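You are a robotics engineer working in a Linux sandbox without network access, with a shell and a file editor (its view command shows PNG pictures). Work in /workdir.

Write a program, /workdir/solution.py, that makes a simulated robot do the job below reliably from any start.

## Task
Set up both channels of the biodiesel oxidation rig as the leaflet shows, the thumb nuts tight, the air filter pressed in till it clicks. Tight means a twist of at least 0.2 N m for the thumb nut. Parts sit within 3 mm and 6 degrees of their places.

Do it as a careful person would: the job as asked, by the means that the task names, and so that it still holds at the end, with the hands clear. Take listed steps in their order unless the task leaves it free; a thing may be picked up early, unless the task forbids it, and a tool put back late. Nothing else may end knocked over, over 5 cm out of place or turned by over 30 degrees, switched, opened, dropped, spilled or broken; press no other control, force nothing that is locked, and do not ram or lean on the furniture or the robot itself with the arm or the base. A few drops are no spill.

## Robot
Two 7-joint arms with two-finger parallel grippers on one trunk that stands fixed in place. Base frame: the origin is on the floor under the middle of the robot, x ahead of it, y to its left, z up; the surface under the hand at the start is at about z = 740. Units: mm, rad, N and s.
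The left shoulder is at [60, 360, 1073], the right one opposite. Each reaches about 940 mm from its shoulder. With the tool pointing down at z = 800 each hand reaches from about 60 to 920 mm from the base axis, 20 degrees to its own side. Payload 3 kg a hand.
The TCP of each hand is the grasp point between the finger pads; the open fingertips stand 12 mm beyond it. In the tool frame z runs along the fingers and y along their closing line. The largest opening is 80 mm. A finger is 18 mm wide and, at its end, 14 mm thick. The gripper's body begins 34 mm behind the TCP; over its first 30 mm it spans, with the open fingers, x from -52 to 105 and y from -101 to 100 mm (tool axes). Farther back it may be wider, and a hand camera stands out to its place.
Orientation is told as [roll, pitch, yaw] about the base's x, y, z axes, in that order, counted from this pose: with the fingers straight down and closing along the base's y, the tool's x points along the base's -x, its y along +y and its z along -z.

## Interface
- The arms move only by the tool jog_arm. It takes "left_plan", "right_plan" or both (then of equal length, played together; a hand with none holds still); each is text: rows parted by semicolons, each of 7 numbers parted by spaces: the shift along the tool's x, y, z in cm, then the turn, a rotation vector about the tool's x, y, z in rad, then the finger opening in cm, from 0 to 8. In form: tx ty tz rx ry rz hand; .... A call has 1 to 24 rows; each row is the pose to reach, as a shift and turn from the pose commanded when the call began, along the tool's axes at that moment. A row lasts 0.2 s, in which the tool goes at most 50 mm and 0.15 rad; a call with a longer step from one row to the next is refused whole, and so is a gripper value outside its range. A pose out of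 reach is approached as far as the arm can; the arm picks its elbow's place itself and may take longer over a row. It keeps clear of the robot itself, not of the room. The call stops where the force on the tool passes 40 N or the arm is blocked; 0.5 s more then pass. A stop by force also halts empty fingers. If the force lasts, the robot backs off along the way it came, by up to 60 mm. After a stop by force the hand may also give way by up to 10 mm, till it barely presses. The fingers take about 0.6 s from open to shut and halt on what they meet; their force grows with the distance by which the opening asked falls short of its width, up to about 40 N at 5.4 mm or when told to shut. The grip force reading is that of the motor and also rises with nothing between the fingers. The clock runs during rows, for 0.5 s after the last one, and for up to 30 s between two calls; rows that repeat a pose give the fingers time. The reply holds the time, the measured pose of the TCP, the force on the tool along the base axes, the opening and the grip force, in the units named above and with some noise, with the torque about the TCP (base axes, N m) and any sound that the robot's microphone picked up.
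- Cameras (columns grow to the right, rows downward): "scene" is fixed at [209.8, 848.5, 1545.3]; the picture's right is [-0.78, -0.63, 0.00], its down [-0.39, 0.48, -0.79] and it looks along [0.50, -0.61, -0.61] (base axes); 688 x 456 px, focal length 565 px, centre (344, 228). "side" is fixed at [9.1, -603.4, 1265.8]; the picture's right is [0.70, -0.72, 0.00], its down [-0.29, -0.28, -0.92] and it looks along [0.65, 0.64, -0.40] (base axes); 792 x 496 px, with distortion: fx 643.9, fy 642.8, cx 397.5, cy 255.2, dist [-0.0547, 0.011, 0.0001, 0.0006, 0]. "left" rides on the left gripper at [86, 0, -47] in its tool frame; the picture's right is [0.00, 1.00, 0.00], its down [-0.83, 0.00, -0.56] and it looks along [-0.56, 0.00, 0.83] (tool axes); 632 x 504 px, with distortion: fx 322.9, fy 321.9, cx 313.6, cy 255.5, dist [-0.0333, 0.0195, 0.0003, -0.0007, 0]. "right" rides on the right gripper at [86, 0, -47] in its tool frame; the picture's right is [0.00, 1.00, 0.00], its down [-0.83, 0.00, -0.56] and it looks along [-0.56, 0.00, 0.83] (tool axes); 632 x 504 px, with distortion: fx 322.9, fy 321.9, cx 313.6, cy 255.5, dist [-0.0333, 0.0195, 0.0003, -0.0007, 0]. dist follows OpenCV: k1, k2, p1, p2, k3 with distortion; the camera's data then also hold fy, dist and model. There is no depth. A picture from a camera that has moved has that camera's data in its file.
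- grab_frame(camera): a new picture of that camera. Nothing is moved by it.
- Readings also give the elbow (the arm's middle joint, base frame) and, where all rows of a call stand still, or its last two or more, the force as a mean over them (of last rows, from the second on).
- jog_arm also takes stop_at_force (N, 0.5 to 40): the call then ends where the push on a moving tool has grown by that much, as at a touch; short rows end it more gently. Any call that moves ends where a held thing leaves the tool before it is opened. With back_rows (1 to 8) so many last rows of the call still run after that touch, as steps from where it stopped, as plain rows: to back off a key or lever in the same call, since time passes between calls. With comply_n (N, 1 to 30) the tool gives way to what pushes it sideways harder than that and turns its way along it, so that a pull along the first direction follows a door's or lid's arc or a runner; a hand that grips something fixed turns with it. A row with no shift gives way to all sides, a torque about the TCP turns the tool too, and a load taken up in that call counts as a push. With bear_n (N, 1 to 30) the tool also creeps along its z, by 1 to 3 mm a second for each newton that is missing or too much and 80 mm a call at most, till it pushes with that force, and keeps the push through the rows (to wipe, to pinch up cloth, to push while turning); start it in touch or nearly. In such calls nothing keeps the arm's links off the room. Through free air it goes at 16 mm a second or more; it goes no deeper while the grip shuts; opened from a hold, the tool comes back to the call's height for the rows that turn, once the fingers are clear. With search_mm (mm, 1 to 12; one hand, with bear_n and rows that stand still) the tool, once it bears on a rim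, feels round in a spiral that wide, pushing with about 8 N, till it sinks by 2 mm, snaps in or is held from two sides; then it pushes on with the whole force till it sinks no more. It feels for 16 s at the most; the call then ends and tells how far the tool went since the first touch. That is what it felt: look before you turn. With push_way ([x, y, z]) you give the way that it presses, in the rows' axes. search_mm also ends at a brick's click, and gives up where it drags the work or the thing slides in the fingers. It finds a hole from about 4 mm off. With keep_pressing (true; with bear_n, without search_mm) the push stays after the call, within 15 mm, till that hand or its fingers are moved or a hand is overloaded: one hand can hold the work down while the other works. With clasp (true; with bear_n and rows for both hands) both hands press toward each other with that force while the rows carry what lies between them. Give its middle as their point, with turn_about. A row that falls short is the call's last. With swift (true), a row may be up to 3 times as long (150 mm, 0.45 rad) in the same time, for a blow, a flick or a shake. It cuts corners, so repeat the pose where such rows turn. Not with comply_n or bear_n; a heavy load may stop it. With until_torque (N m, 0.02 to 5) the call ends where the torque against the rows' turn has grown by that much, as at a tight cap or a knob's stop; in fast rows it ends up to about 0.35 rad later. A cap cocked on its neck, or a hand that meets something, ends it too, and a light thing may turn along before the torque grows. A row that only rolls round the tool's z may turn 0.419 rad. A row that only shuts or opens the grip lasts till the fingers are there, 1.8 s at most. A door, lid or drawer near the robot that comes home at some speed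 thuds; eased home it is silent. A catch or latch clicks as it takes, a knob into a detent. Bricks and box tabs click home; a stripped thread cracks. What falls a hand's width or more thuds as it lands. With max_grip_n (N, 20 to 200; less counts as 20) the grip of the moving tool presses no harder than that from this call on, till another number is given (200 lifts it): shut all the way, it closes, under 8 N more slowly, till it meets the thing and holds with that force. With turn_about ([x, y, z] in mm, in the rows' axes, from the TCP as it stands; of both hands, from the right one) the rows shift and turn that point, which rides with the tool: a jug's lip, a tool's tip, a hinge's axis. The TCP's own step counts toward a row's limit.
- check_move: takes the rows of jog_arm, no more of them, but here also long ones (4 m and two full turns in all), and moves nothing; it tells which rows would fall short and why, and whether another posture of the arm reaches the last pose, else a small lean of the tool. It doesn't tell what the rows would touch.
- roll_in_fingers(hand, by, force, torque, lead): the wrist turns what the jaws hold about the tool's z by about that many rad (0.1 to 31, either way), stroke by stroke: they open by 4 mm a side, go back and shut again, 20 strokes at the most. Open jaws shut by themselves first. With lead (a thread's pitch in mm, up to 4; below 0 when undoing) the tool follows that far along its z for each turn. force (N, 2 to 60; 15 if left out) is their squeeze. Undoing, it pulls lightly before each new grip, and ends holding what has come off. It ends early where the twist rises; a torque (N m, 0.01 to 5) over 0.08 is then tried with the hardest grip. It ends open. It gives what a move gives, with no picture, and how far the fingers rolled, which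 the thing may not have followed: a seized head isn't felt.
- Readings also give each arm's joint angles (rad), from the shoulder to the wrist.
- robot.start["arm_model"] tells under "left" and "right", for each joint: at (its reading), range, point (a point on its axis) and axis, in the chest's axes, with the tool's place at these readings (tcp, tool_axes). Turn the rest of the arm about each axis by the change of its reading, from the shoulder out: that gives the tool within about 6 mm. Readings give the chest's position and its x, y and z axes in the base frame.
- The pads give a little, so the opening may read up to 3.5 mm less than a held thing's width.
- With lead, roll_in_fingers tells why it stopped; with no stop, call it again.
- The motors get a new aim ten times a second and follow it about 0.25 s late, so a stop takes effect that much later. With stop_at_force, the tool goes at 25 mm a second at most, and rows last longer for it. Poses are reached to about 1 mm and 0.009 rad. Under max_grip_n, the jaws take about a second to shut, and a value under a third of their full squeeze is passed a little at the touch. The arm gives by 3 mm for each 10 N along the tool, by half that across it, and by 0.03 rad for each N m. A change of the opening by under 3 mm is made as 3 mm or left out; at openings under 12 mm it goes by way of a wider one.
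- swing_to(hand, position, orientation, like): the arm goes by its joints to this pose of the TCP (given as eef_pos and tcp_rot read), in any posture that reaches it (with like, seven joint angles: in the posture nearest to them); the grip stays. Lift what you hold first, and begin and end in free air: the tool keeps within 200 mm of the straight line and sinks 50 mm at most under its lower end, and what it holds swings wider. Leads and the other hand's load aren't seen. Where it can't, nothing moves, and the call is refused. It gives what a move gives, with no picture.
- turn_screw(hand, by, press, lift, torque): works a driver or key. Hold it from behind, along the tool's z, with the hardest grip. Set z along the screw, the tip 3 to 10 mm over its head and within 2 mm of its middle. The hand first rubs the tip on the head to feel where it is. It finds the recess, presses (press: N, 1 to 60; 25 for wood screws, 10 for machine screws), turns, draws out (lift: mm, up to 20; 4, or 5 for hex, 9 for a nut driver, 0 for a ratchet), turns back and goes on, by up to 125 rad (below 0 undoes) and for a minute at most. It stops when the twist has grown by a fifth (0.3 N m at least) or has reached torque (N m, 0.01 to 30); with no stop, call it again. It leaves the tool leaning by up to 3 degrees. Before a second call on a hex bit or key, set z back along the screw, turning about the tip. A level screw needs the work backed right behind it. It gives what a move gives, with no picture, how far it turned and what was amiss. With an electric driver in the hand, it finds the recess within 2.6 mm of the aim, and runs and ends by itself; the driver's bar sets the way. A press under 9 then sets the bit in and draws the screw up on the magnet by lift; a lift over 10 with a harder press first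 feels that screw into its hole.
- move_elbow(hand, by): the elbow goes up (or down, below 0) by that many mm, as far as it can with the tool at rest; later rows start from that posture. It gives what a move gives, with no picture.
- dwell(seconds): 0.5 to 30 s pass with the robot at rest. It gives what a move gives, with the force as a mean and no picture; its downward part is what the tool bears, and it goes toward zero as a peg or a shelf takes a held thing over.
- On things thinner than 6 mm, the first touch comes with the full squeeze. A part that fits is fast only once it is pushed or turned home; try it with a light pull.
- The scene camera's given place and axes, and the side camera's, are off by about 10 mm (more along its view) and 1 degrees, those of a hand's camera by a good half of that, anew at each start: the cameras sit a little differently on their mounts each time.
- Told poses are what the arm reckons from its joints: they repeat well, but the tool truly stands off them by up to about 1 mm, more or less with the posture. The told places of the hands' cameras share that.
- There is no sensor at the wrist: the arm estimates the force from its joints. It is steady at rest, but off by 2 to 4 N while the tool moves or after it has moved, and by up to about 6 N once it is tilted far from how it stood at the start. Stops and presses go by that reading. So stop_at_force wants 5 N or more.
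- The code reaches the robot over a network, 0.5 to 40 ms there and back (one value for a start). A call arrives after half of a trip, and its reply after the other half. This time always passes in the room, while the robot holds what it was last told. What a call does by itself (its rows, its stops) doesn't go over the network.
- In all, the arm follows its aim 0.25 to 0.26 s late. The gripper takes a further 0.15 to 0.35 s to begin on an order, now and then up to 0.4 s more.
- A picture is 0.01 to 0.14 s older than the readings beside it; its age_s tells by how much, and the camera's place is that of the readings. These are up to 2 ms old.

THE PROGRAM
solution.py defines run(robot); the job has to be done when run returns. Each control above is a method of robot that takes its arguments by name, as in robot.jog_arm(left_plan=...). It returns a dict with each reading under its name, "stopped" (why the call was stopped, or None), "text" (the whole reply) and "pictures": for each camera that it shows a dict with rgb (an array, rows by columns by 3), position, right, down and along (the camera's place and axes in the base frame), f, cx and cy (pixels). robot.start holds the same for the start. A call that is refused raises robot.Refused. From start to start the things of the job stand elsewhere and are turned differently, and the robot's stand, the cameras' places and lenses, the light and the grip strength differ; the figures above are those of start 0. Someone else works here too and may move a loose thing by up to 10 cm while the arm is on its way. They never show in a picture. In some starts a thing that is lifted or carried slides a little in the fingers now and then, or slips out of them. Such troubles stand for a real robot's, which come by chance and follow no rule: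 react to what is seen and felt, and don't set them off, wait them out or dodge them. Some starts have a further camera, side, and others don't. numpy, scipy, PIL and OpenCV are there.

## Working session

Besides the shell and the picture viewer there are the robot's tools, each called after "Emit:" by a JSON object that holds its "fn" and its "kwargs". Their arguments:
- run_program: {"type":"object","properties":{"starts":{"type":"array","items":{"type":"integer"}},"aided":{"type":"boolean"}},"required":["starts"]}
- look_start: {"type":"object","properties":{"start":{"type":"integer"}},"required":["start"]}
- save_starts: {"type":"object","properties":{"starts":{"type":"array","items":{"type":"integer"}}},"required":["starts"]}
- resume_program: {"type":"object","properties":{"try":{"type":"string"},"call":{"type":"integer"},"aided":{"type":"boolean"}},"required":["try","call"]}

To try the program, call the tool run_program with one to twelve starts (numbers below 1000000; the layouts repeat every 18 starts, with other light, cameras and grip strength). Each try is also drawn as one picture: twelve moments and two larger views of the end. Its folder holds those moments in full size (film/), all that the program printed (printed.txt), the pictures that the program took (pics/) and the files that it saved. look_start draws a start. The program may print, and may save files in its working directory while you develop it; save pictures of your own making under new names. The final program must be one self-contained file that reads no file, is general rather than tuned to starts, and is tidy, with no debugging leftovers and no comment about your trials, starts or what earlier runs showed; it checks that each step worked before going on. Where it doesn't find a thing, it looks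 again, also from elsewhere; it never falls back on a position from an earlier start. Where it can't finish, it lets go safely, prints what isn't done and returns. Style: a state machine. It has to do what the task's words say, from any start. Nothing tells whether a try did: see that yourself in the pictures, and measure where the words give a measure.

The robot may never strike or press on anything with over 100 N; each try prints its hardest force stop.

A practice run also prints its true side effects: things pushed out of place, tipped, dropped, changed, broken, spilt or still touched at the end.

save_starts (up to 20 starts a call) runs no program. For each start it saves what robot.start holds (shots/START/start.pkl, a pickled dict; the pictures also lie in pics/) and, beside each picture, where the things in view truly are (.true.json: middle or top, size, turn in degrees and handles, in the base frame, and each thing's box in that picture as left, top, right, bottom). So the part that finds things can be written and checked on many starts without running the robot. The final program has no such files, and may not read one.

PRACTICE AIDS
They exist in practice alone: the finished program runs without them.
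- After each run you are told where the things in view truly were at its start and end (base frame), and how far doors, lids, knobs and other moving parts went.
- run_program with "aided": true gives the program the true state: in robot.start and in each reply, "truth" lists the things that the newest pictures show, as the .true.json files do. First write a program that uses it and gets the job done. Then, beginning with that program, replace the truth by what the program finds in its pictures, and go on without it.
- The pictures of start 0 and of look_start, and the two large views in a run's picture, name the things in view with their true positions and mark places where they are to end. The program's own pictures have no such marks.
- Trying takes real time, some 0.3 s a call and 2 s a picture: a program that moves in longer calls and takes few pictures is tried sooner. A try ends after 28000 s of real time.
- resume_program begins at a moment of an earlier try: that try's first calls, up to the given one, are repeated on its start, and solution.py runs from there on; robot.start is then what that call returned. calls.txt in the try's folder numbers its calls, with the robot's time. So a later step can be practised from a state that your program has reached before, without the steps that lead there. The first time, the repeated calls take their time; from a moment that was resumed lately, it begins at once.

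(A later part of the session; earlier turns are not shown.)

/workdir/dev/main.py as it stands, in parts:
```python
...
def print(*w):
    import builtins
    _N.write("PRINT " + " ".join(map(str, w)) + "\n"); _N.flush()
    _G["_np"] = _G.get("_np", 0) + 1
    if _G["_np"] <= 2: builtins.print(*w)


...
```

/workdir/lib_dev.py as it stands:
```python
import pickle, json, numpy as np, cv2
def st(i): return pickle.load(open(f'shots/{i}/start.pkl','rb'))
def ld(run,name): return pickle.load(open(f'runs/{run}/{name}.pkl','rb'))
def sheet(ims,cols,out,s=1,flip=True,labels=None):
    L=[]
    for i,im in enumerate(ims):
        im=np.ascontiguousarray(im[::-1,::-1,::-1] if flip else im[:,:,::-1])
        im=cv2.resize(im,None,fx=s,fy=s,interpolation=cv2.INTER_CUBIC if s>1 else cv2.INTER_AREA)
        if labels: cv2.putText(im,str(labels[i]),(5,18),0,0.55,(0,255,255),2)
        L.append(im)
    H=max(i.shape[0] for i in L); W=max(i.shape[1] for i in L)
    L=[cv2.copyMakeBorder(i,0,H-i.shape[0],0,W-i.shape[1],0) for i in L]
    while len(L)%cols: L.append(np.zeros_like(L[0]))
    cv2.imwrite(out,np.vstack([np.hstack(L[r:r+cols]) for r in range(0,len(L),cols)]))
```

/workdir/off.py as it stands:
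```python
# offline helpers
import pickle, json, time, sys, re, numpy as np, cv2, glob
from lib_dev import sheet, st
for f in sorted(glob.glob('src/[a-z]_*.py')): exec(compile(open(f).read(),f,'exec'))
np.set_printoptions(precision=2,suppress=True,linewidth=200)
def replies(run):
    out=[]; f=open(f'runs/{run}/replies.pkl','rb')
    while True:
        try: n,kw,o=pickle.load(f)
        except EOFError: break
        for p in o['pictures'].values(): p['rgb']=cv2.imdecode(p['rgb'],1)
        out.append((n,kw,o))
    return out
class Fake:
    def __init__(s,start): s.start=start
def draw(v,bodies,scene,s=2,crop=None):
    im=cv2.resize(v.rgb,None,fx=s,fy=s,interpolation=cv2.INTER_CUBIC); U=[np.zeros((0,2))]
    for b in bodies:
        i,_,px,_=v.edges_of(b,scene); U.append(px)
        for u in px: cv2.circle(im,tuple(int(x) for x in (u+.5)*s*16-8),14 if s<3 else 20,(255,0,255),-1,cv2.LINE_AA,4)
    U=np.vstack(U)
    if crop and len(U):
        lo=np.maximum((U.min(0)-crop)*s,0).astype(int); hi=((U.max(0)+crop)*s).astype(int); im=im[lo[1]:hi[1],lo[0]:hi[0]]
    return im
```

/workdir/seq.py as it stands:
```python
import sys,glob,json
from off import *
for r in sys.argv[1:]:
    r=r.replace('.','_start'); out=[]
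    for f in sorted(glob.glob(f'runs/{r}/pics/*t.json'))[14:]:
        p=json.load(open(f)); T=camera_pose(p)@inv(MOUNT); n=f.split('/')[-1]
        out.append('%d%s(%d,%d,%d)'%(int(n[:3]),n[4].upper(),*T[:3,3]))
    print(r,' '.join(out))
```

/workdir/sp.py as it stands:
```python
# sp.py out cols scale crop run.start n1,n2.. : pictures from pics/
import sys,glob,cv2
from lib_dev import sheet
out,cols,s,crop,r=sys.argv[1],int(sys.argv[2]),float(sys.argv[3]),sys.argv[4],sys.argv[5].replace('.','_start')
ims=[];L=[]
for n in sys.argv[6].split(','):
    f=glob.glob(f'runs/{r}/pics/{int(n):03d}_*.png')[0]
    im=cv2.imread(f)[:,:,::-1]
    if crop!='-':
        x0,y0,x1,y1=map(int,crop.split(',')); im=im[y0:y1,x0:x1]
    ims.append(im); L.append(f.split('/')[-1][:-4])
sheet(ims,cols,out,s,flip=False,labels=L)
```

```bash
cd /workdir && python3 seq.py 040.129 040.130 040.133 040.134 040.135 040.138 040.139; sed -n 395,430p runs/040_start132/calls.txt | tr '\n' ';'; python3 sp.py /tmp/a.png 4 0.6 - 040.132 167,170,185,192,412,417,420,426 2>&1 | tail -1; python3 sp.py /tmp/a.png 4 0.6 - 040.132 167,170,185,192,414,417,420,426
```

```text
040_start129 35R(759,-321,882) 39R(758,-321,831) 43R(775,48,868) 54L(776,48,892) 60L(774,47,873) 64R(758,-265,858) 68R(757,-265,808) 71R(686,49,869) 77R(686,49,865) 81R(681,-149,849) 86R(680,-150,799) 90R(725,7,867) 96R(726,7,853) 100L(681,236,847) 105L(681,237,798) 108L(726,88,864) 114L(725,89,853) 117L(775,344,905) 121L(775,345,856) 124L(725,5,930) 129L(726,6,908) 133L(776,405,907) 137L(775,405,856) 140L(725,90,931) 145L(725,90,908) 149L(644,425,852) 153L(644,425,803) 155L(725,163,878) 161L(725,164,904) 165R(649,-312,853) 169R(649,-311,803) 172R(600,-315,915) 174R(639,-360,915) 177R(631,-266,915) 179R(650,-314,853) 183R(649,-314,804) 186R(724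,-67,879) 191R(725,-66,899) 194R(598,-199,830) 199R(596,-198,757) 201R(726,-68,914) 206R(726,-69,879) 208R(725,-69,875) 213R(725,-69,920) 216L(588,284,828) 220L(588,285,755) 222L(725,165,914) 227L(724,165,876) 229L(725,165,873) 232L(725,166,918) 236L(560,150,827) 240L(560,150,755) 242L(725,90,913) 246L(725,89,885) 249L(724,89,881) 253L(725,89,922) 256R(606,-73,829) 260R(606,-72,756) 267R(606,-182,830) 271R(604,-183,757) 273R(724,6,913) 278R(725,6,887) 280R(725,5,883) 284R(725,5,923) 286R(580,6,830) 290R(581,7,755) 293R(725,-29,919) 312R(725,-28,941) 315L(626,60,828) 319L(627,59,754) 321L(725,124,918) 340L(724,124,940) 342L(781,256,935) 346L(782,255,885) 348L(750,12,1032) 351L(751,12,928) 356L(751,14,962) 358L(781,298,935) 363L(782,297,885) 365L(751,83,1034) 370L(751,83,967) 373L(756,-162,873) 377L(757,-162,822) 379L(725,173,961) 384L(726,173,936) 388R(758,-210,873) 392R(757,-211,824) 394R(724,-77,963) 399R(724,-77,937) 401R(808,-192,869) 405R(808,-190,819) 407R(725,126,944) 412R(726,126,963) 416R(808,-291,870) 420R(806,-291,820) 424R(725,-28,944) 429R(725,-27,963)
040_start130 35R(759,-321,882) 39R(758,-321,832) 43R(775,48,868) 54L(776,45,892) 60L(774,47,874) 64R(759,-266,857) 69R(759,-266,808) 72R(688,49,869) 78R(688,49,865) 82R(695,-170,850) 86R(695,-171,800) 89R(725,7,866) 92R(726,7,852) 98R(726,7,854) 103L(692,225,850) 108L(691,225,799) 110L(725,89,866) 116L(724,89,854) 118L(774,344,907) 123L(774,344,858) 125L(724,5,932) 131L(724,5,910) 134L(777,404,907) 139L(776,404,857) 141L(727,88,930) 147L(726,88,909) 150L(630,394,853) 155L(628,394,803) 157L(726,163,877) 163L(725,163,903) 166R(634,-326,853) 170R(633,-326,804) 173R(724,-68,879) 178R(724,-68,904) 180R(593,-191,830) 185R(592,-191,756) 187R(728,-67,912) 192R(726,-67,878) 194R(726,-67,874) 199R(725,-67,919) 202L(608,290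,829) 206L(607,291,755) 209L(725,163,912) 215L(725,163,918) 219L(563,175,829) 223L(563,175,756) 229L(607,277,830) 234L(607,276,756) 236L(726,87,914) 240L(725,88,889) 243L(723,88,887) 245L(724,88,886) 247L(726,88,882) 251L(726,88,927) 255R(566,-42,829) 259R(568,-41,757) 261R(724,8,914) 266R(726,7,887) 268R(726,7,886) 271R(726,7,931) 273R(547,45,830) 277R(547,45,755) 279R(725,-28,919) 299R(725,-27,943) 302L(623,86,830) 306L(622,86,756) 308L(726,123,920) 327L(724,123,943) 329L(781,255,936) 333L(781,255,886) 335L(749,13,1036) 338L(748,12,930) 343L(749,11,965) 345L(781,297,936) 349L(781,297,886) 351L(751,82,1035) 357L(750,82,964) 360R(758,-160,878) 364R(758,-161,827) 366R(725,176,967) 371R(727,175,941) 374R(759,-211,873) 378R(758,-212,823) 380R(725,-76,962) 386R(725,-76,938) 388R(808,-191,868) 392R(808,-191,819) 394R(725,124,945) 399R(726,125,963) 403R(809,-290,870) 407R(807,-291,820) 410R(725,-27,945) 415R(725,-28,964)
040_start133 35R(757,-318,881) 39R(757,-318,831) 43R(774,50,868) 54L(777,52,891) 60L(775,51,876) 64R(755,-262,857) 68R(755,-263,807) 71R(683,52,868) 77R(684,51,865) 81R(690,-186,849) 83R(643,-199,915) 85R(691,-235,915) 88R(666,-143,916) 91R(678,-138,850) 95R(678,-137,800) 98R(724,9,867) 103R(724,9,855) 107L(663,306,849) 111L(663,307,800) 114L(726,92,866) 119L(726,92,854) 122L(775,348,907) 126L(776,347,857) 128L(727,8,931) 134L(726,9,909) 137L(774,408,907) 142L(775,408,857) 144L(726,93,931) 150L(726,94,909) 153L(571,402,853) 157L(571,402,803) 160L(726,167,878) 165L(726,168,903) 168R(638,-298,852) 173R(639,-298,804) 175R(724,-64,879) 180R(724,-65,904) 184R(602,-195,830) 188R(602,-195,756) 190R(726,-66,913) 195R(725,-65,878) 197R(722,-67,874) 202R(722,-67,915) 205L(580,316,829) 209L(580,316,756) 212L(726,169,913) 216L(726,168,878) 218L(725,170,874) 223L(725,169,918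) 225L(566,154,829) 229L(566,155,756) 231L(726,93,913) 236L(727,93,886) 238L(725,92,882) 242L(725,92,922) 246R(563,-76,830) 250R(562,-76,757) 256R(605,-178,829) 261R(605,-178,757) 263R(724,9,914) 269R(724,8,928) 271R(553,69,829) 276R(553,70,755) 278R(725,-26,919) 297R(724,-25,942) 300L(608,94,829) 304L(609,94,755) 306L(725,129,919) 328L(726,127,942) 331L(782,259,936) 335L(782,259,886) 337L(752,16,1036) 342L(751,16,965) 344L(782,301,936) 348L(783,301,886) 350L(751,86,1034) 353L(751,86,931) 359L(748,87,964) 362L(758,-159,874) 366L(758,-159,823) 368L(725,176,963) 373L(725,177,937) 376R(756,-207,872) 380R(756,-208,823) 382R(723,-74,961) 388R(722,-75,936) 390R(806,-188,869) 394R(806,-189,819) 396R(722,128,944) 401R(723,128,963) 405R(807,-288,869) 409R(807,-288,820) 412R(724,-26,945) 417R(724,-25,964)
040_start134 35R(757,-320,881) 39R(757,-320,832) 43R(775,48,870) 54L(774,49,892) 60L(773,50,875) 64R(758,-266,857) 68R(757,-266,808) 71R(686,48,870) 77R(686,48,865) 81R(667,-194,850) 85R(667,-194,800) 88R(725,7,867) 94R(725,7,855) 98L(661,282,850) 103L(661,282,800) 105L(723,91,866) 111L(723,91,854) 113L(774,347,907) 118L(773,346,858) 120L(724,7,932) 126L(724,6,910) 129L(775,406,909) 134L(774,406,858) 136L(724,90,933) 142L(724,90,906) 145L(571,398,854) 147L(522,394,916) 150L(562,349,916) 152L(555,444,916) 155L(659,389,853) 159L(659,388,804) 161L(724,166,880) 167L(724,166,904) 170R(663,-295,854) 175R(663,-295,804) 177R(724,-68,879) 182R(724,-68,904) 185R(587,-208,830) 189R(586,-208,756) 191R(725,-67,914) 198R(725,-67,919) 201L(573,305,829) 206L(573,306,756) 208L(724,166,913) 215L(724,165,919) 218L(591,184,830) 222L(591,185,756) 229L(603,278,829) 233L(604,279,756) 235L(724,90,913) 240L(724,91,889) 242L(722,92,882) 246L(721,92,927) 250R(554,-35,830) 254R(554,-36,757) 256R(724,6,914)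 260R(725,7,887) 263R(724,6,887) 266R(724,6,932) 270R(724,6,886) 272R(725,7,886) 275R(723,7,882) 279R(723,8,927) 281R(614,-29,829) 285R(615,-28,756) 287R(724,-28,920) 307R(724,-27,941) 310L(576,85,830) 314L(577,86,756) 316L(724,127,920) 335L(724,126,939) 338L(780,257,937) 342L(780,257,886) 344L(749,14,1034) 347L(749,13,930) 353L(749,14,964) 355L(780,299,936) 359L(780,299,886) 361L(749,84,1035) 364L(749,84,931) 369L(748,84,964) 372R(756,-159,878) 376R(757,-161,828) 379R(724,175,967) 384R(724,176,942) 387R(757,-211,873) 391R(757,-210,823) 393R(725,-75,962) 398R(724,-76,937) 400R(807,-191,869) 404R(807,-189,820) 406R(724,126,944) 412R(724,127,964) 416R(807,-291,869) 420R(807,-291,819) 423R(724,-26,943) 428R(724,-26,969)
040_start135 35R(757,-319,881) 39R(757,-318,832) 43R(776,51,869) 54L(775,48,892) 60L(774,48,874) 64R(759,-264,858) 68R(759,-264,808) 71R(689,49,870) 77R(689,49,866) 81R(681,-175,850) 86R(681,-176,800) 88R(726,8,867) 94R(725,8,855) 98L(664,262,849) 103L(665,264,799) 105L(725,91,865) 111L(725,91,854) 113L(774,345,908) 118L(776,344,857) 120L(726,5,931) 126L(726,5,908) 129L(777,405,909) 134L(776,405,858) 136L(725,89,932) 142L(725,90,910) 145L(639,412,853) 150L(638,412,803) 152L(725,165,877) 158L(724,166,899) 161R(676,-296,855) 165R(676,-296,804) 168R(726,-65,880) 173R(725,-65,905) 175R(597,-244,830) 180R(597,-244,756) 182R(725,-66,913) 189R(726,-66,919) 192L(573,318,829) 197L(572,318,756) 199L(727,166,913) 206L(726,165,919) 209L(590,203,829) 213L(589,203,756) 220L(608,278,829) 224L(608,279,756) 226L(725,90,913) 231L(725,89,886) 233L(726,90,886) 236L(726,90,931) 240L(725,90,886) 242L(726,90,886) 245L(728,89,885) 248L(728,89,930) 251R(576,-108,831) 255R(577,-109,757) 257R(725,9,915) 264R(725,9,928) 266R(606,-4,830) 270R(607,-4,756) 272R(725,-26,920) 292R(726,-26,941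) 295L(605,104,829) 299L(606,104,755) 301L(726,124,920) 324L(725,125,941) 326L(781,255,936) 330L(781,256,886) 332L(750,13,1034) 335L(751,13,929) 340L(750,13,964) 342L(782,298,935) 346L(781,299,885) 348L(751,83,1033) 352L(750,83,930) 357L(751,83,963) 360L(757,-162,873) 364L(757,-161,823) 366L(726,175,962) 371L(726,173,937) 374R(758,-209,874) 378R(758,-209,823) 380R(726,-73,962) 386R(726,-74,938) 388R(808,-189,869) 392R(808,-188,818) 394R(726,128,943) 399R(726,128,963) 403R(808,-288,870) 407R(808,-289,819) 410R(725,-26,945) 416R(725,-25,959)
040_start138 35R(757,-319,881) 39R(756,-319,832) 43R(775,50,869) 54L(776,50,892) 60L(774,51,875) 64R(755,-262,858) 68R(757,-263,807) 71R(686,51,868) 77R(686,50,866) 80R(664,-208,850) 84R(665,-208,800) 87R(725,9,866) 93R(725,9,854) 97L(674,235,850) 102L(674,236,799) 105L(725,92,866) 111L(725,92,854) 114L(776,347,907) 118L(776,347,857) 121L(725,8,932) 126L(726,8,909) 130L(777,407,907) 134L(776,407,857) 137L(726,91,931) 142L(726,92,909) 146L(695,430,853) 150L(694,429,803) 153L(724,167,877) 158L(724,167,903) 162R(650,-291,853) 166R(650,-291,804) 168R(724,-66,878) 174R(724,-66,904) 176R(576,-188,830) 180R(575,-188,756) 183R(725,-65,914) 187R(725,-65,878) 190R(726,-67,874) 194R(726,-67,919) 197L(649,351,830) 202L(648,351,756) 204L(726,168,914) 211L(726,168,919) 214L(570,183,829) 218L(570,183,756) 225L(607,280,829) 229L(607,280,755) 231L(725,91,912) 236L(726,91,886) 238L(725,91,885) 241L(725,92,930) 245L(725,92,885) 250L(725,91,927) 253R(562,-82,831) 257R(561,-82,757) 264R(604,-179,829) 268R(604,-179,757) 270R(724,8,914) 277R(725,8,923) 279R(619,11,830) 283R(619,11,756) 285R(724,-26,920) 305R(725,-26,941) 308L(626,115,828) 312L(625,116,755) 314L(725,127,919) 334L(726,127,942) 336L(781,259,936) 340L(781,258,886) 342L(751,15,1035) 345L(750,15,929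) 351L(752,17,963) 353L(780,300,937) 357L(781,299,886) 359L(751,85,1035) 362L(750,85,930) 367L(749,86,963) 371L(757,-159,873) 375L(758,-159,824) 377L(726,176,964) 382L(726,176,938) 385R(757,-209,873) 389R(757,-209,823) 391R(726,-75,962) 396R(726,-75,937) 398R(807,-189,870) 403R(807,-188,820) 405R(724,127,944) 410R(725,128,959) 414R(807,-289,869) 418R(806,-289,819) 421R(725,-26,944) 426R(725,-26,963)
040_start139 35R(757,-320,882) 39R(756,-319,832) 43R(776,50,869) 54L(775,50,892) 60L(775,51,873) 64R(756,-264,858) 68R(756,-265,808) 71R(687,49,870) 77R(686,50,862) 81R(685,-132,850) 86R(685,-132,800) 88R(725,8,868) 95R(725,8,855) 99L(665,243,848) 103L(666,245,799) 106L(725,92,866) 112L(725,93,854) 114L(778,347,907) 118L(776,347,857) 121L(726,7,930) 126L(727,8,909) 130L(776,408,907) 134L(776,408,858) 137L(726,93,932) 142L(726,92,910) 145L(673,423,852) 147L(624,418,915) 149L(665,374,915) 151L(654,468,915) 154L(574,427,853) 158L(573,427,803) 160L(726,168,878) 166L(726,167,903) 169R(602,-291,853) 174R(603,-292,804) 176R(726,-67,879) 181R(725,-67,904) 184R(603,-200,830) 188R(602,-199,756) 190R(725,-66,913) 197R(724,-66,920) 200L(584,292,829) 205L(583,291,756) 207L(727,168,913) 214L(726,168,919) 216L(594,171,830) 220L(593,171,756) 222L(725,93,913) 229L(725,92,927) 232R(554,-80,830) 236R(554,-80,757) 239R(725,8,915) 245R(725,8,923) 247R(596,31,830) 252R(596,31,756) 254R(725,-27,919) 273R(724,-26,941) 276L(575,108,830) 280L(576,108,755) 282L(725,128,920) 302L(725,127,943) 304L(782,258,937) 308L(782,259,887) 310L(751,15,1037) 313L(751,15,932) 318L(751,15,965) 320L(782,301,936) 324L(782,301,885) 327L(752,85,1034) 330L(751,85,929) 335L(750,83,963) 338R(755,-159,877) 342R(756,-159,827) 345R(724,176,967) 350R(725,177,941) 353R(757,-210,874) 357R(756,-210,824) 359R(725,-76,962) 364R(725,-76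,937) 366R(806,-189,869) 370R(807,-189,819) 372R(725,126,945) 376R(725,126,931) 381R(725,127,958) 385R(807,-289,869) 389R(806,-289,819) 392R(725,-27,943) 395R(725,-27,929) 401R(726,-26,952)
IndexError: list index out of range
```

```bash
cd /workdir && ls runs/040_start132/pics/ | grep png | tail -8 | tr '\n' ' '; python3 - <<'E'
import glob,cv2
from lib_dev import sheet
ims=[];L=[]
for s in range(129,141):
    f=sorted(glob.glob(f'runs/040_start{s}/pics/*right.png'))[-1]
    ims.append(cv2.imread(f)[:,:,::-1]); L.append(str(s))
sheet(ims,4,'/tmp/a.png',0.75,flip=False,labels=L)
E
```

```text
399_right.png 401_right.png 406_right.png 410_right.png 414_right.png 417_right.png 420_right.png 426_right.png 
```

View /tmp/a.png

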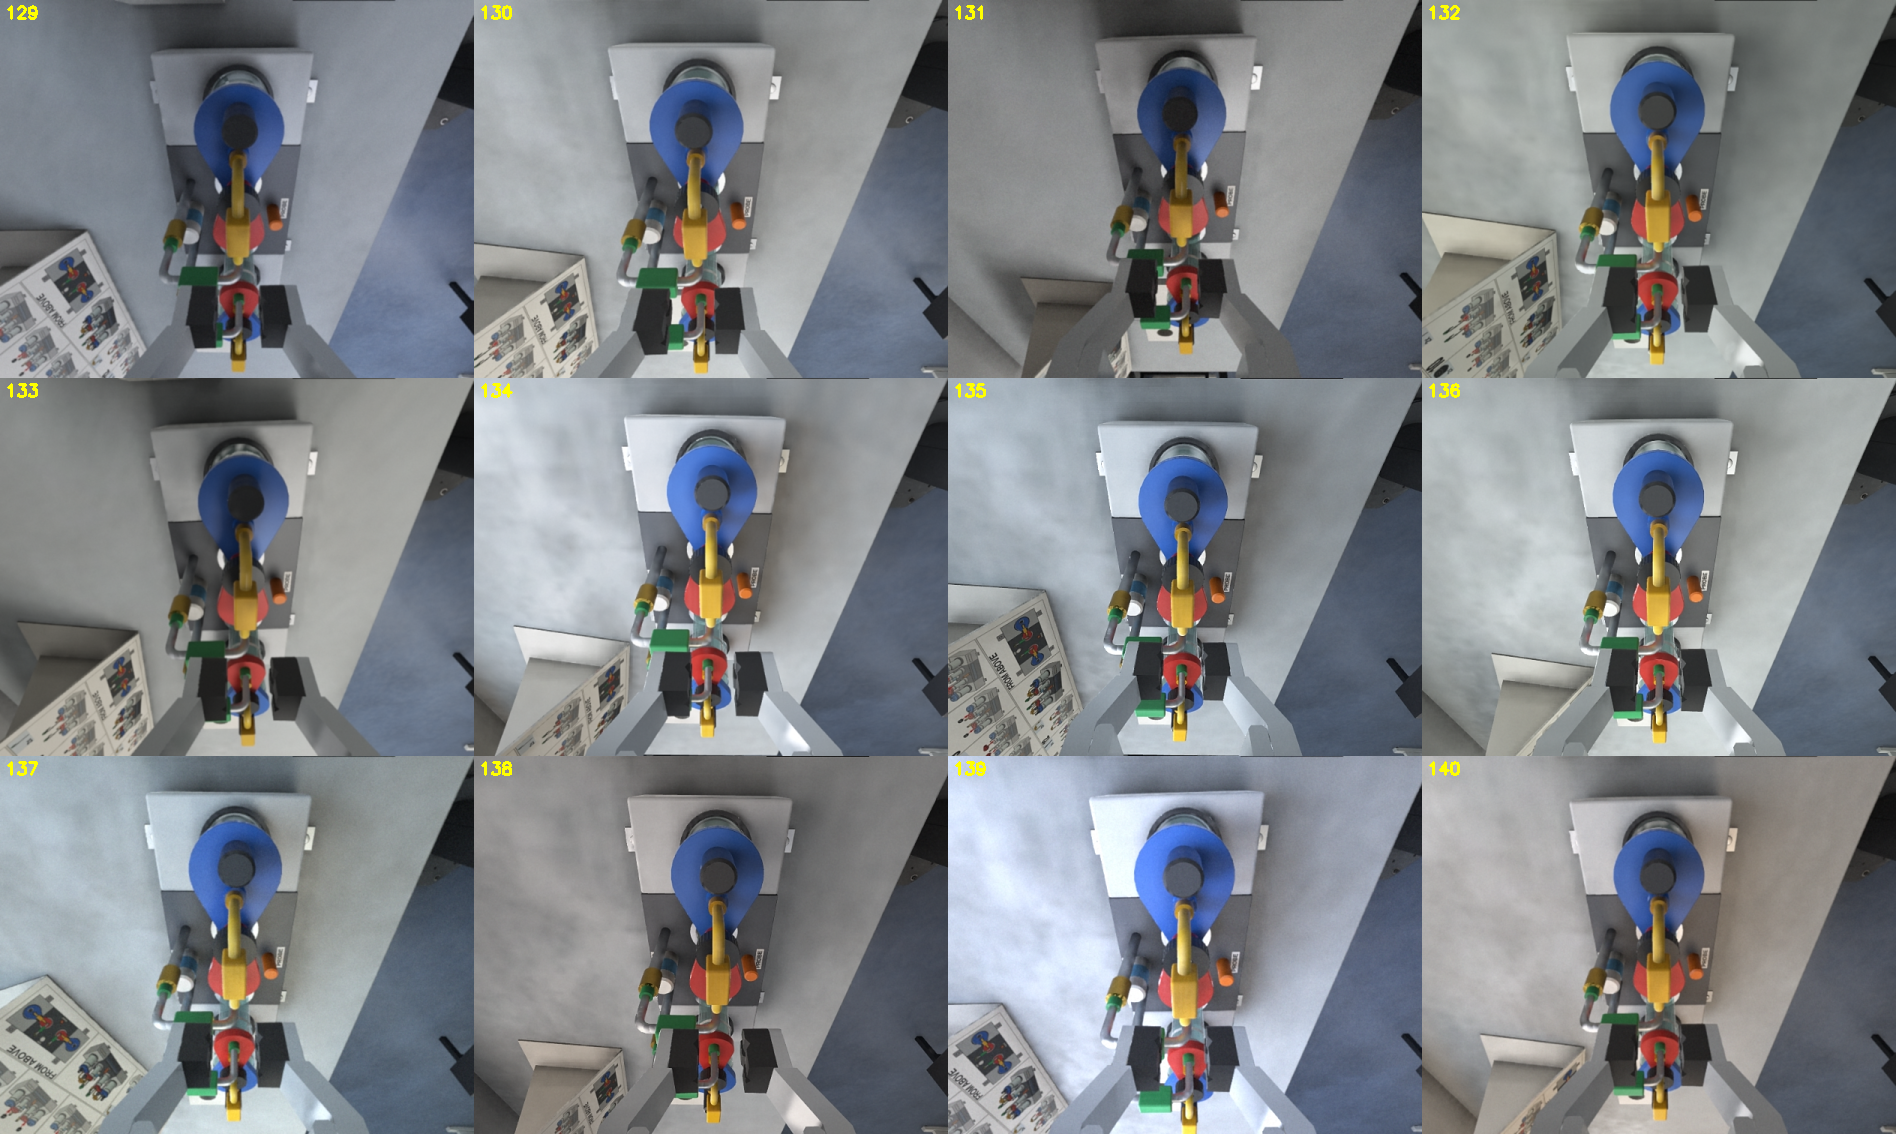

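```bash
cd /workdir && python3 - <<'E'
import glob,cv2
from lib_dev import sheet
items=[(129,169),(129,172),(131,166),(131,170),(131,278),(131,282),(131,366),(131,369),(132,167),(132,170),(132,185),(132,192),(136,102),(136,106),(136,119),(136,124),(136,162),(136,166),(140,187),(140,190),(140,243),(140,246),(140,81),(140,83)]
ims=[];L=[]
for s,n in items:
    f=glob.glob(f'runs/040_start{s}/pics/{n:03d}_*.png')[0]
    ims.append(cv2.imread(f)[:,:,::-1]); L.append(f'{s}:{n}')
sheet(ims,6,'/tmp/a.png',0.52,flip=False,labels=L)
E
sed -n 160,172p runs/040_start132/calls.txt | tr '\n' ';'; echo; sed -n 808,1033p solution.py
```

```text
160 319.9 s grab_frame;161 321.7 s jog_arm;162 323.4 s jog_arm;163 325.5 s jog_arm;164 325.5 s grab_frame;165 329.9 s jog_arm;166 329.9 s grab_frame;167 331.0 s jog_arm;168 333.9 s jog_arm;169 335.5 s jog_arm;170 336.8 s jog_arm;171 336.9 s grab_frame;172 341.5 s jog_arm;
# ---------------------------------------------------------------- the arms

DOWN = np.diag([-1.0, 1.0, -1.0, 1.0])
MOUNT = pose(85.8, 0, -47.4) @ turn(y=-0.59733) @ turn(z=np.pi / 2)
WIDE_OPEN = 80.0
ARM_LENGTH = 719.0
WRIST_TURN = 2.78    # to either side; further than that the elbow has to swing out
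ARM_PLAY = (0.5, 0.5, 0.5, 0.0015, 0.0015, 0.0015)
BENCH = 740.0


def tool_pose(position, yaw=0.0, pitch=0.0):
    return pose(*position, yaw) @ turn(y=pitch) @ DOWN


def heading(tool):
    """The tool's turn about the vertical, once its tilt is taken out."""
    return float(np.arctan2(-tool[0, 1] - tool[1, 0], tool[1, 1] - tool[0, 0]))


def wrist_of(tool):
    return tool[:3, 3] - 207 * tool[:3, 2]


def raised(T, by):
    return pose(z=by) @ T


def facing(spot, distance, yaw, pitch=0.0):
    """The tool's pose in which its camera looks at the spot from that distance."""
    camera = tool_pose((0, 0, 0), yaw, pitch) @ MOUNT
    return tool_pose(spot - camera[:3, 3] - distance * camera[:3, 2], yaw, pitch)


def camera_pose(picture):
    T = np.eye(4)
    T[:3, :3] = Rotation.from_matrix(np.array([picture[k] for k in ("right", "down", "along")], float).T).as_matrix()
    T[:3, 3] = picture["position"]
    return T


class Slipped(Exception):
    """What the fingers held has left them."""


class Blocked(Exception):
    """A move through free air has met something."""


class Arm:
    """One arm with its camera.

    The robot's own poses are called told. All others are in the room's frame, which the
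    pictures define: frame takes told poses there, and local does so near the newest picture.
    """

    def __init__(self, robot, name):
        start = robot.start
        self.robot, self.name = robot, name
        self.side = 1 if name == "left" else -1
        self.shoulder = np.add(start["arm_model"][name]["point"][0], start["chest position"])
        self.mount, self.frame, self.local = MOUNT.copy(), np.eye(4), np.eye(4)
        self.offsets, self.covariance = np.zeros(6), np.diag([1.5, 1.5, 0.3, 0.7, 0.7, 0.7]) ** 2
        self.opening = WIDE_OPEN
        self.load = None    # the width of what the fingers should hold
        self.heard = ""
        self.read(start)
        self.reconcile(start["pictures"][name])
        self.aim, self.doubt = self.tool_of(start["pictures"][name]), 0.1

    def read(self, reply):
        self.reply = reply
        self.told = pose(*reply[self.name + "_eef_pos"])
        self.told[:3, :3] = Rotation.from_euler("xyz", reply[self.name + "_tcp_rot"]).as_matrix() @ DOWN[:3, :3]
        self.gap = reply[self.name + "_finger_gap"]
        self.heard += str(reply.get("heard", ""))

    @property
    def tool(self):
        return self.local @ self.told

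    @property
    def goal(self):
        return self.local @ self.aim

    def reconcile(self, picture):
        """Learn how the tool's told place is off the one that follows from the camera's.

        One part of that offset is fixed in the base's frame, the other one turns with the tool.
        """
        tool = camera_pose(picture) @ inv(MOUNT)
        J = np.c_[np.eye(3), tool[:3, :3]]
        gain = self.covariance @ J.T @ inv(J @ self.covariance @ J.T + 0.15 ** 2 * np.eye(3))
        self.offsets += gain @ np.clip(self.reply[self.name + "_eef_pos"] - tool[:3, 3] - J @ self.offsets, -4, 4)
        self.covariance -= gain @ J @ self.covariance

    def tool_of(self, picture):
        """The tool's told pose when this picture was taken."""
        return pose(*self.offsets[:3]) @ camera_pose(picture) @ inv(MOUNT) @ pose(*self.offsets[3:])

    def view_of(self, picture):
        return View(picture, self.frame @ self.tool_of(picture) @ self.mount,
                    Body(finger_shape(self.gap), inv(self.mount)))

    def look(self):
        picture = self.robot.grab_frame(camera=self.name)["pictures"][self.name]
        self.reconcile(picture)
        self.told = self.tool_of(picture)
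        return self.view_of(picture)

    def trust(self, view):
        """Steer by the place that a fit has given to this view."""
        self.local = view.T @ inv(self.tool_of(view.picture) @ self.mount)

    def azimuth(self, point):
        return float(np.arctan2(point[1] - self.shoulder[1], point[0] - self.shoulder[0]))

    def easy_heading(self, tool):
        """The heading that puts the wrist in the middle of its turn, for this place and tilt."""
        azimuth = self.azimuth(wrist_of(tool))
        sideways = tool[:2, 2] @ (np.sin(azimuth), -np.cos(azimuth))
        return azimuth - 0.765 * self.side + 1.15 * sideways ** 3

    def winding(self, tool):
        """The tool's heading, counted on the wrist's own turn."""
        middle = self.easy_heading(tool)
        return middle + wrap(heading(tool) - middle)

    def spare_reach(self, tool, most_turn=WRIST_TURN):
        """How many mm the arm has to spare at this pose; below 0 it falls short."""
        if abs(self.winding(tool) - self.easy_heading(tool)) > most_turn:
            return -100.0
        to_wrist = wrist_of(tool) - self.shoulder
        along = to_wrist @ tool[:3, 2]
        return ARM_LENGTH - np.hypot(np.sqrt(to_wrist @ to_wrist - along ** 2) - 88, along)

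    def reaches(self, point):
        return self.spare_reach(tool_pose(point, self.azimuth(point))) > 10

    def way(self, A, B, step=45.0):
        """Poses from A to B, which turn the way round that the wrist can go."""
        yaws = self.winding(A), self.winding(B)
        a, b = (np.r_[untwist(T @ DOWN @ pose(yaw=-yaw)), yaw] for T, yaw in zip((A, B), yaws))
        n = int(np.ceil(max(np.linalg.norm((b - a)[:3]) / step, np.linalg.norm((b - a)[3:]) / 0.135, 1)))
        return [twist(v[:6]) @ pose(yaw=v[6]) @ DOWN for v in np.linspace(a, b, n + 1)[1:]]

    def play(self, poses, **options):
        """Run through the poses. Returns why the robot stopped short, or None."""
        rows = [inv(self.local) @ T for T in poses]
        while rows:
            steps = [untwist(inv(self.aim) @ T) for T in rows[:24]]
            if np.linalg.norm(steps[0][:3]) > 49.5 or np.linalg.norm(steps[0][3:]) > 0.148:
                rows.insert(0, self.aim @ twist(steps[0] / 2))
                continue
            count = next((k for k, s in enumerate(steps) if k and np.linalg.norm(s[3:]) > 2.9), len(steps))
            plan = "; ".join(" ".join("%.5f" % v for v in (*s[:3] / 10, *s[3:], self.opening / 10))
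                             for s in steps[:count])
            self.read(self.robot.jog_arm(**{self.name + "_plan": plan}, **options))
            self.aim, rows, stopped = rows[count - 1], rows[count:], self.reply["stopped"]
            if stopped or "bear_n" in options:
                self.resync()
            if self.load is not None and self.gap < max(self.load - 8, self.load / 2):
                raise Slipped
            if stopped:
                return stopped
        return None

    def resync(self):
        """After a call that chose its own end, the commanded pose is about the measured one."""
        self.aim, self.doubt = self.told.copy(), 1.0

    def settle(self):
        """At rest in free air the measured pose tells what is commanded."""
        error = untwist(inv(self.aim) @ self.told)
        surprising = np.linalg.norm(error[:3]) > 2.5 or np.linalg.norm(error[3:]) > 0.02
        gain = 1.0 if surprising else self.doubt / (self.doubt + 0.3)
        self.aim = self.aim @ twist(gain * error)
        self.doubt = 1.0 if surprising else (1 - gain) * self.doubt + 0.02

    def move(self, *targets, step=45.0, **options):
        """Go through free air to each target in turn."""
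        poses = [self.goal]
        for target in targets:
            poses += self.way(poses[-1], target, step) + [target]
        stopped = self.play(poses[1:], **options)
        if not stopped:
            self.settle()
        elif not options:
            raise Blocked
        return stopped

    def grip(self, opening):
        self.opening = float(np.clip(opening, 0, WIDE_OPEN))
        self.play([self.goal] * 3)

    def raise_elbow(self):
        if self.reply[self.name + "_elbow"][2] < self.shoulder[2] + 280:
            self.read(self.robot.move_elbow(hand=self.name, by=300))
            self.resync()

    def calibrate(self, sightings):
        """Find the camera's true mount from views, each with the rig as that view alone places it.

        Returns the rig's told pose.
        """
        views = [view for view, _ in sightings]
        tools = [self.tool_of(view.picture) for view in views]

        def misfit(v):
            rig, mount = pose(*v[6:]), MOUNT @ twist(v[:6])
            errors = [untwist(inv(tool @ mount @ inv(view.T) @ seen.T) @ rig) / ([1] * 3 + [0.004] * 3)
                      for tool, (view, seen) in zip(tools, sightings)]
            return np.r_[np.ravel(errors), v[:3] / 10, v[3:6] / 0.01, v[8] - BENCH]

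        first = sightings[0][1].T
        v = least_squares(misfit, np.r_[np.zeros(6), first[:3, 3], yaw_of(first)], loss="soft_l1", x_scale="jac").x
        self.mount, rig = MOUNT @ twist(v[:6]), Body(SHAPES["rig"], pose(*v[6:]))
        for view, tool in zip(views, tools):
            view.T, view.hand.T = tool @ self.mount, inv(self.mount)
        mount = Unknown(views, [5] * 3 + [0.01] * 3)
        unknowns = [mount, Unknown([rig], (3, 3, 0.7, 0, 0, 0.02))] + [Unknown([view], ARM_PLAY) for view in views]
        fit(views, [rig], unknowns, [rig], (4, 2.5, 2, 1.5))
        self.mount = self.mount @ twist(mount.value)
        return rig.T
```

View /tmp/a.png

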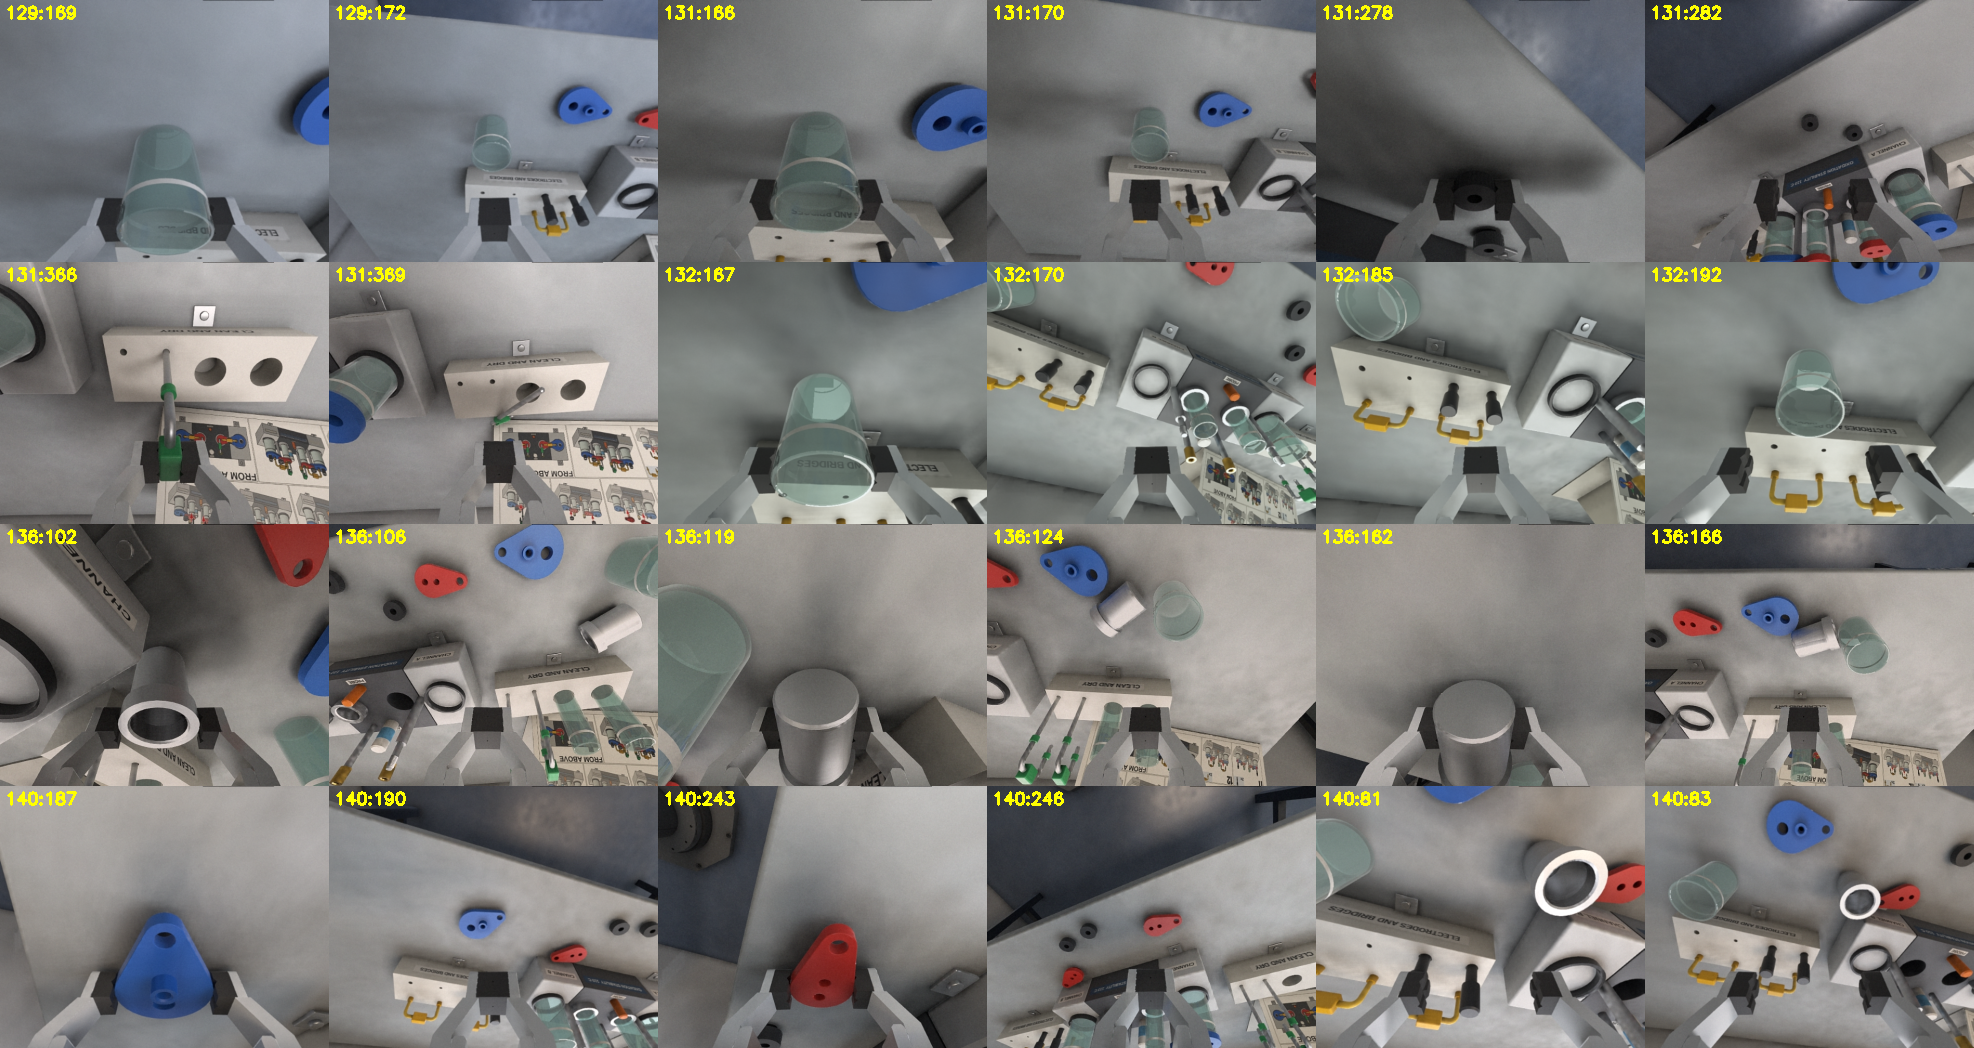

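```bash
cd /workdir && python3 - <<'E'
import glob
def segs(s):
    L=[l.split() for l in open(f'runs/040_start{s}/calls.txt')]
    pics=sorted(int(f.split('/')[-1][:3]) for f in glob.glob(f'runs/040_start{s}/pics/*t.json'))[2:]
    out=[];cur=[];t=0;k=0
    for n,tt,_,name in L:
        d=float(tt)-t;t=float(tt)
        if name=='grab_frame': out.append((pics[k],int(n),cur));k+=1;cur=[]
        else: cur.append(('r' if name[0]=='r' else '')+'%.1f'%d)
    return out
for s in (132,137):
    print(s,' | '.join('%s>%d(c%d)'%(' '.join(c),p,n) for p,n,c in segs(s)[12:]))
E
```

```text
132 7.5>35(c28) | 1.2 1.2 1.6>39(c32) | 5.5 3.8>43(c35) | 1.1 1.8 1.3 1.3 5.3 2.5 3.3>54(c43) | 1.0 2.5 2.6 0.9>60(c48) | 3.9 2.7>64(c51) | 1.7 1.6 1.3>68(c55) | 5.0>71(c57) | 1.1 4.0 1.5 1.4>77(c62) | 5.9 1.4>81(c65) | 1.4 1.4 1.5>85(c69) | 4.1>88(c71) | 1.1 4.4 1.4 1.3>94(c76) | 7.2 2.7>98(c79) | 1.8 1.4 1.5>103(c83) | 5.5 1.3>106(c86) | 1.1 4.2 1.4 1.3>112(c91) | 3.6>115(c93) | 1.4 1.8 1.5>119(c97) | 5.0>122(c99) | 1.1 4.7 1.5 1.4>127(c104) | 1.1 3.0>131(c107) | 1.1 1.8 1.5>135(c111) | 4.8>138(c113) | 1.1 4.5 2.0 1.3>143(c118) | 1.1 2.9>147(c121) | 1.9 1.7 2.0>151(c125) | 4.8>153(c127) | 1.1 3.0 1.5 1.3>159(c132) | 2.9 2.5>162(c135) | 1.8 1.7 1.0>167(c139) | 4.3 1.5>170(c142) | 2.8>172(c144) | 4.8>175(c146) | 32.8>178(c148) | 2.8>180(c150) | 4.8>182(c152) | 11.6>185(c154) | 2.7>187(c156) | 4.8>189(c158) | 8.7>192(c160) | 1.8 1.7 2.1>196(c164) | 4.4>198(c166) | 1.1 2.9 1.6 1.3>204(c171) | 4.6>206(c173) | 1.5 1.7 2.0>210(c177) | 4.0>212(c179) | 1.1 5.4 3.2 1.5 1.4>219(c185) | 3.4 3.0>222(c188) | 1.5 1.8 2.0>226(c192) | 3.8>229(c194) | 1.1 5.4 3.1 1.5 1.4>235(c200) | 3.8 1.2>238(c203) | 1.4 1.4 2.0>243(c207) | 2.6 2.5 1.8 1.3 3.2>249(c213) | 1.4 1.4 1.5>253(c217) | 4.0>256(c219) | 1.2 5.3 2.8 1.4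 1.3>262(c225) | 3.0 3.2>265(c228) | 1.5 1.4 1.5>270(c232) | 3.8>272(c234) | 1.1 5.3 2.4>276(c238) | 4.6>278(c240) | 1.7 1.4>281(c243) | 2.5>283(c245) | 1.3 1.4 1.5>288(c249) | 3.6>290(c251) | 1.1 2.1 1.2 5.3 1.6 0.9 1.8 0.9 r62.8 1.5 r62.2 1.4 r59.4 1.4 1.3>309(c267) | 4.2 2.5>312(c270) | 1.3 1.4 1.5>316(c274) | 3.9>318(c276) | 1.1 1.8 1.2 3.9 2.1 1.0 1.3 1.0 r61.0 0.9 r62.3 1.4 r52.4 1.2 1.3>337(c292) | 5.0>339(c294) | 1.5 1.6 1.5>343(c298) | 4.0>345(c300) | 1.1 7.3 1.6 1.3>350(c305) | 2.4>352(c307) | 1.5 1.6 1.6>356(c311) | 3.8>358(c313) | 1.1 7.0 1.6 1.3>364(c318) | 6.1 2.9>367(c321) | 1.5 2.3 1.6>371(c325) | 4.9>373(c327) | 1.2 5.0 1.3 1.4>378(c332) | 1.2 3.2>381(c335) | 1.0 1.6 1.4>385(c339) | 4.3>387(c341) | 1.1 4.9 1.6 1.3>393(c346) | 1.9>395(c348) | 1.5 1.6 1.6>399(c352) | 4.8>401(c354) | 1.1 3.1 1.5 1.4>406(c359) | 5.1 1.1 1.4>410(c363) | 1.5 1.6 1.6>414(c367) | 5.7 2.6>417(c370) | 1.2 2.0>420(c373) | 5.9 1.3 1.6 1.3>426(c378)
137 7.3>35(c28) | 1.1 1.3 1.5>39(c32) | 5.6 3.7>43(c35) | 1.1 1.7 1.4 1.3 5.2 2.5 3.2>54(c43) | 1.0 3.2 2.5 1.0>60(c48) | 3.7 2.6>64(c51) | 1.6 1.6 1.5>68(c55) | 4.9>71(c57) | 1.0 4.1 1.3 1.3>77(c62) | 6.3 1.4>81(c65) | 1.8 1.4 2.2>86(c69) | 4.1>88(c71) | 1.2 4.6 1.5 1.4>94(c76) | 7.9 2.3>98(c79) | 1.4 1.3 1.5>102(c83) | 4.5>105(c85) | 1.1 4.3 1.3 1.3>111(c90) | 3.7>113(c92) | 1.7 1.7 1.7>118(c96) | 4.8>120(c98) | 1.1 4.6 1.6 1.3>126(c103) | 1.1 2.9>129(c106) | 1.7 1.7 1.6>134(c110) | 4.8>136(c112) | 1.1 4.7 1.7 1.3>142(c117) | 1.1 2.9>145(c120) | 1.8 1.7 1.5>150(c124) | 4.6>152(c126) | 1.1 3.0 1.5 1.3>158(c131) | 3.1 2.1>161(c134) | 1.8 1.7 1.5>165(c138) | 4.8>168(c140) | 1.1 2.8 1.5 1.3>173(c145) | 4.7 0.9>176(c148) | 1.6 1.7 1.5>181(c152) | 3.7>183(c154) | 1.1 5.3 2.7>188(c158) | 9.3>190(c160) | 1.6 1.3 1.3>195(c164) | 3.0 2.9>198(c167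) | 1.5 1.7 1.5>202(c171) | 3.7>205(c173) | 1.2 5.3 2.6>209(c177) | 7.9>212(c179) | 1.7 1.5 1.3>216(c183) | 5.4 0.9>219(c186) | 1.5 1.3 2.1>223(c190) | 3.5>226(c192) | 1.1 5.4 2.5>230(c196) | 4.7>232(c198) | 1.8 1.3>235(c201) | 3.1 3.4>239(c204) | 1.4 1.3 1.5>243(c208) | 3.8>245(c210) | 1.1 5.3 2.8 1.3 1.4>252(c216) | 3.9>254(c218) | 1.3 1.3 1.6>258(c222) | 4.9>260(c224) | 1.1 2.1 1.1 5.7 1.5 0.9 2.0 0.9 r62.5 1.5 r62.7 1.4 r39.0 1.6 1.3>280(c240) | 3.4 3.0>283(c243) | 1.3 1.3 1.5>287(c247) | 4.5>289(c249) | 1.0 2.0 1.2 3.9 1.5 0.9 1.5 1.0 r61.2 1.4 r62.5 0.9 r38.8 1.3 1.3>309(c265) | 4.5>311(c267) | 1.0 1.6 1.7>315(c271) | 3.8>317(c273) | 1.1 7.2 1.5 1.3>322(c278) | 2.2>324(c280) | 1.0 1.6 1.5>328(c284) | 3.8>330(c286) | 1.1 6.0>334(c289) | 3.7 1.2 1.5 1.3>339(c294) | 6.0 2.7>342(c297) | 1.0 1.5 1.6>346(c301) | 4.9>348(c303) | 1.1 4.7 2.3 1.3>353(c308) | 1.2 3.1>356(c311) | 1.5 1.6 1.5>361(c315) | 4.3>363(c317) | 1.2 4.9 1.5 1.3>368(c322) | 1.8>370(c324) | 1.0 1.6 1.5>374(c328) | 4.8>376(c330) | 1.1 3.0 1.5 1.4>381(c335) | 5.0 1.1 0.9>385(c339) | 1.4 1.6 1.6>389(c343) | 5.7 2.5>393(c346) | 1.1 3.2 1.5 1.3>398(c351)
```

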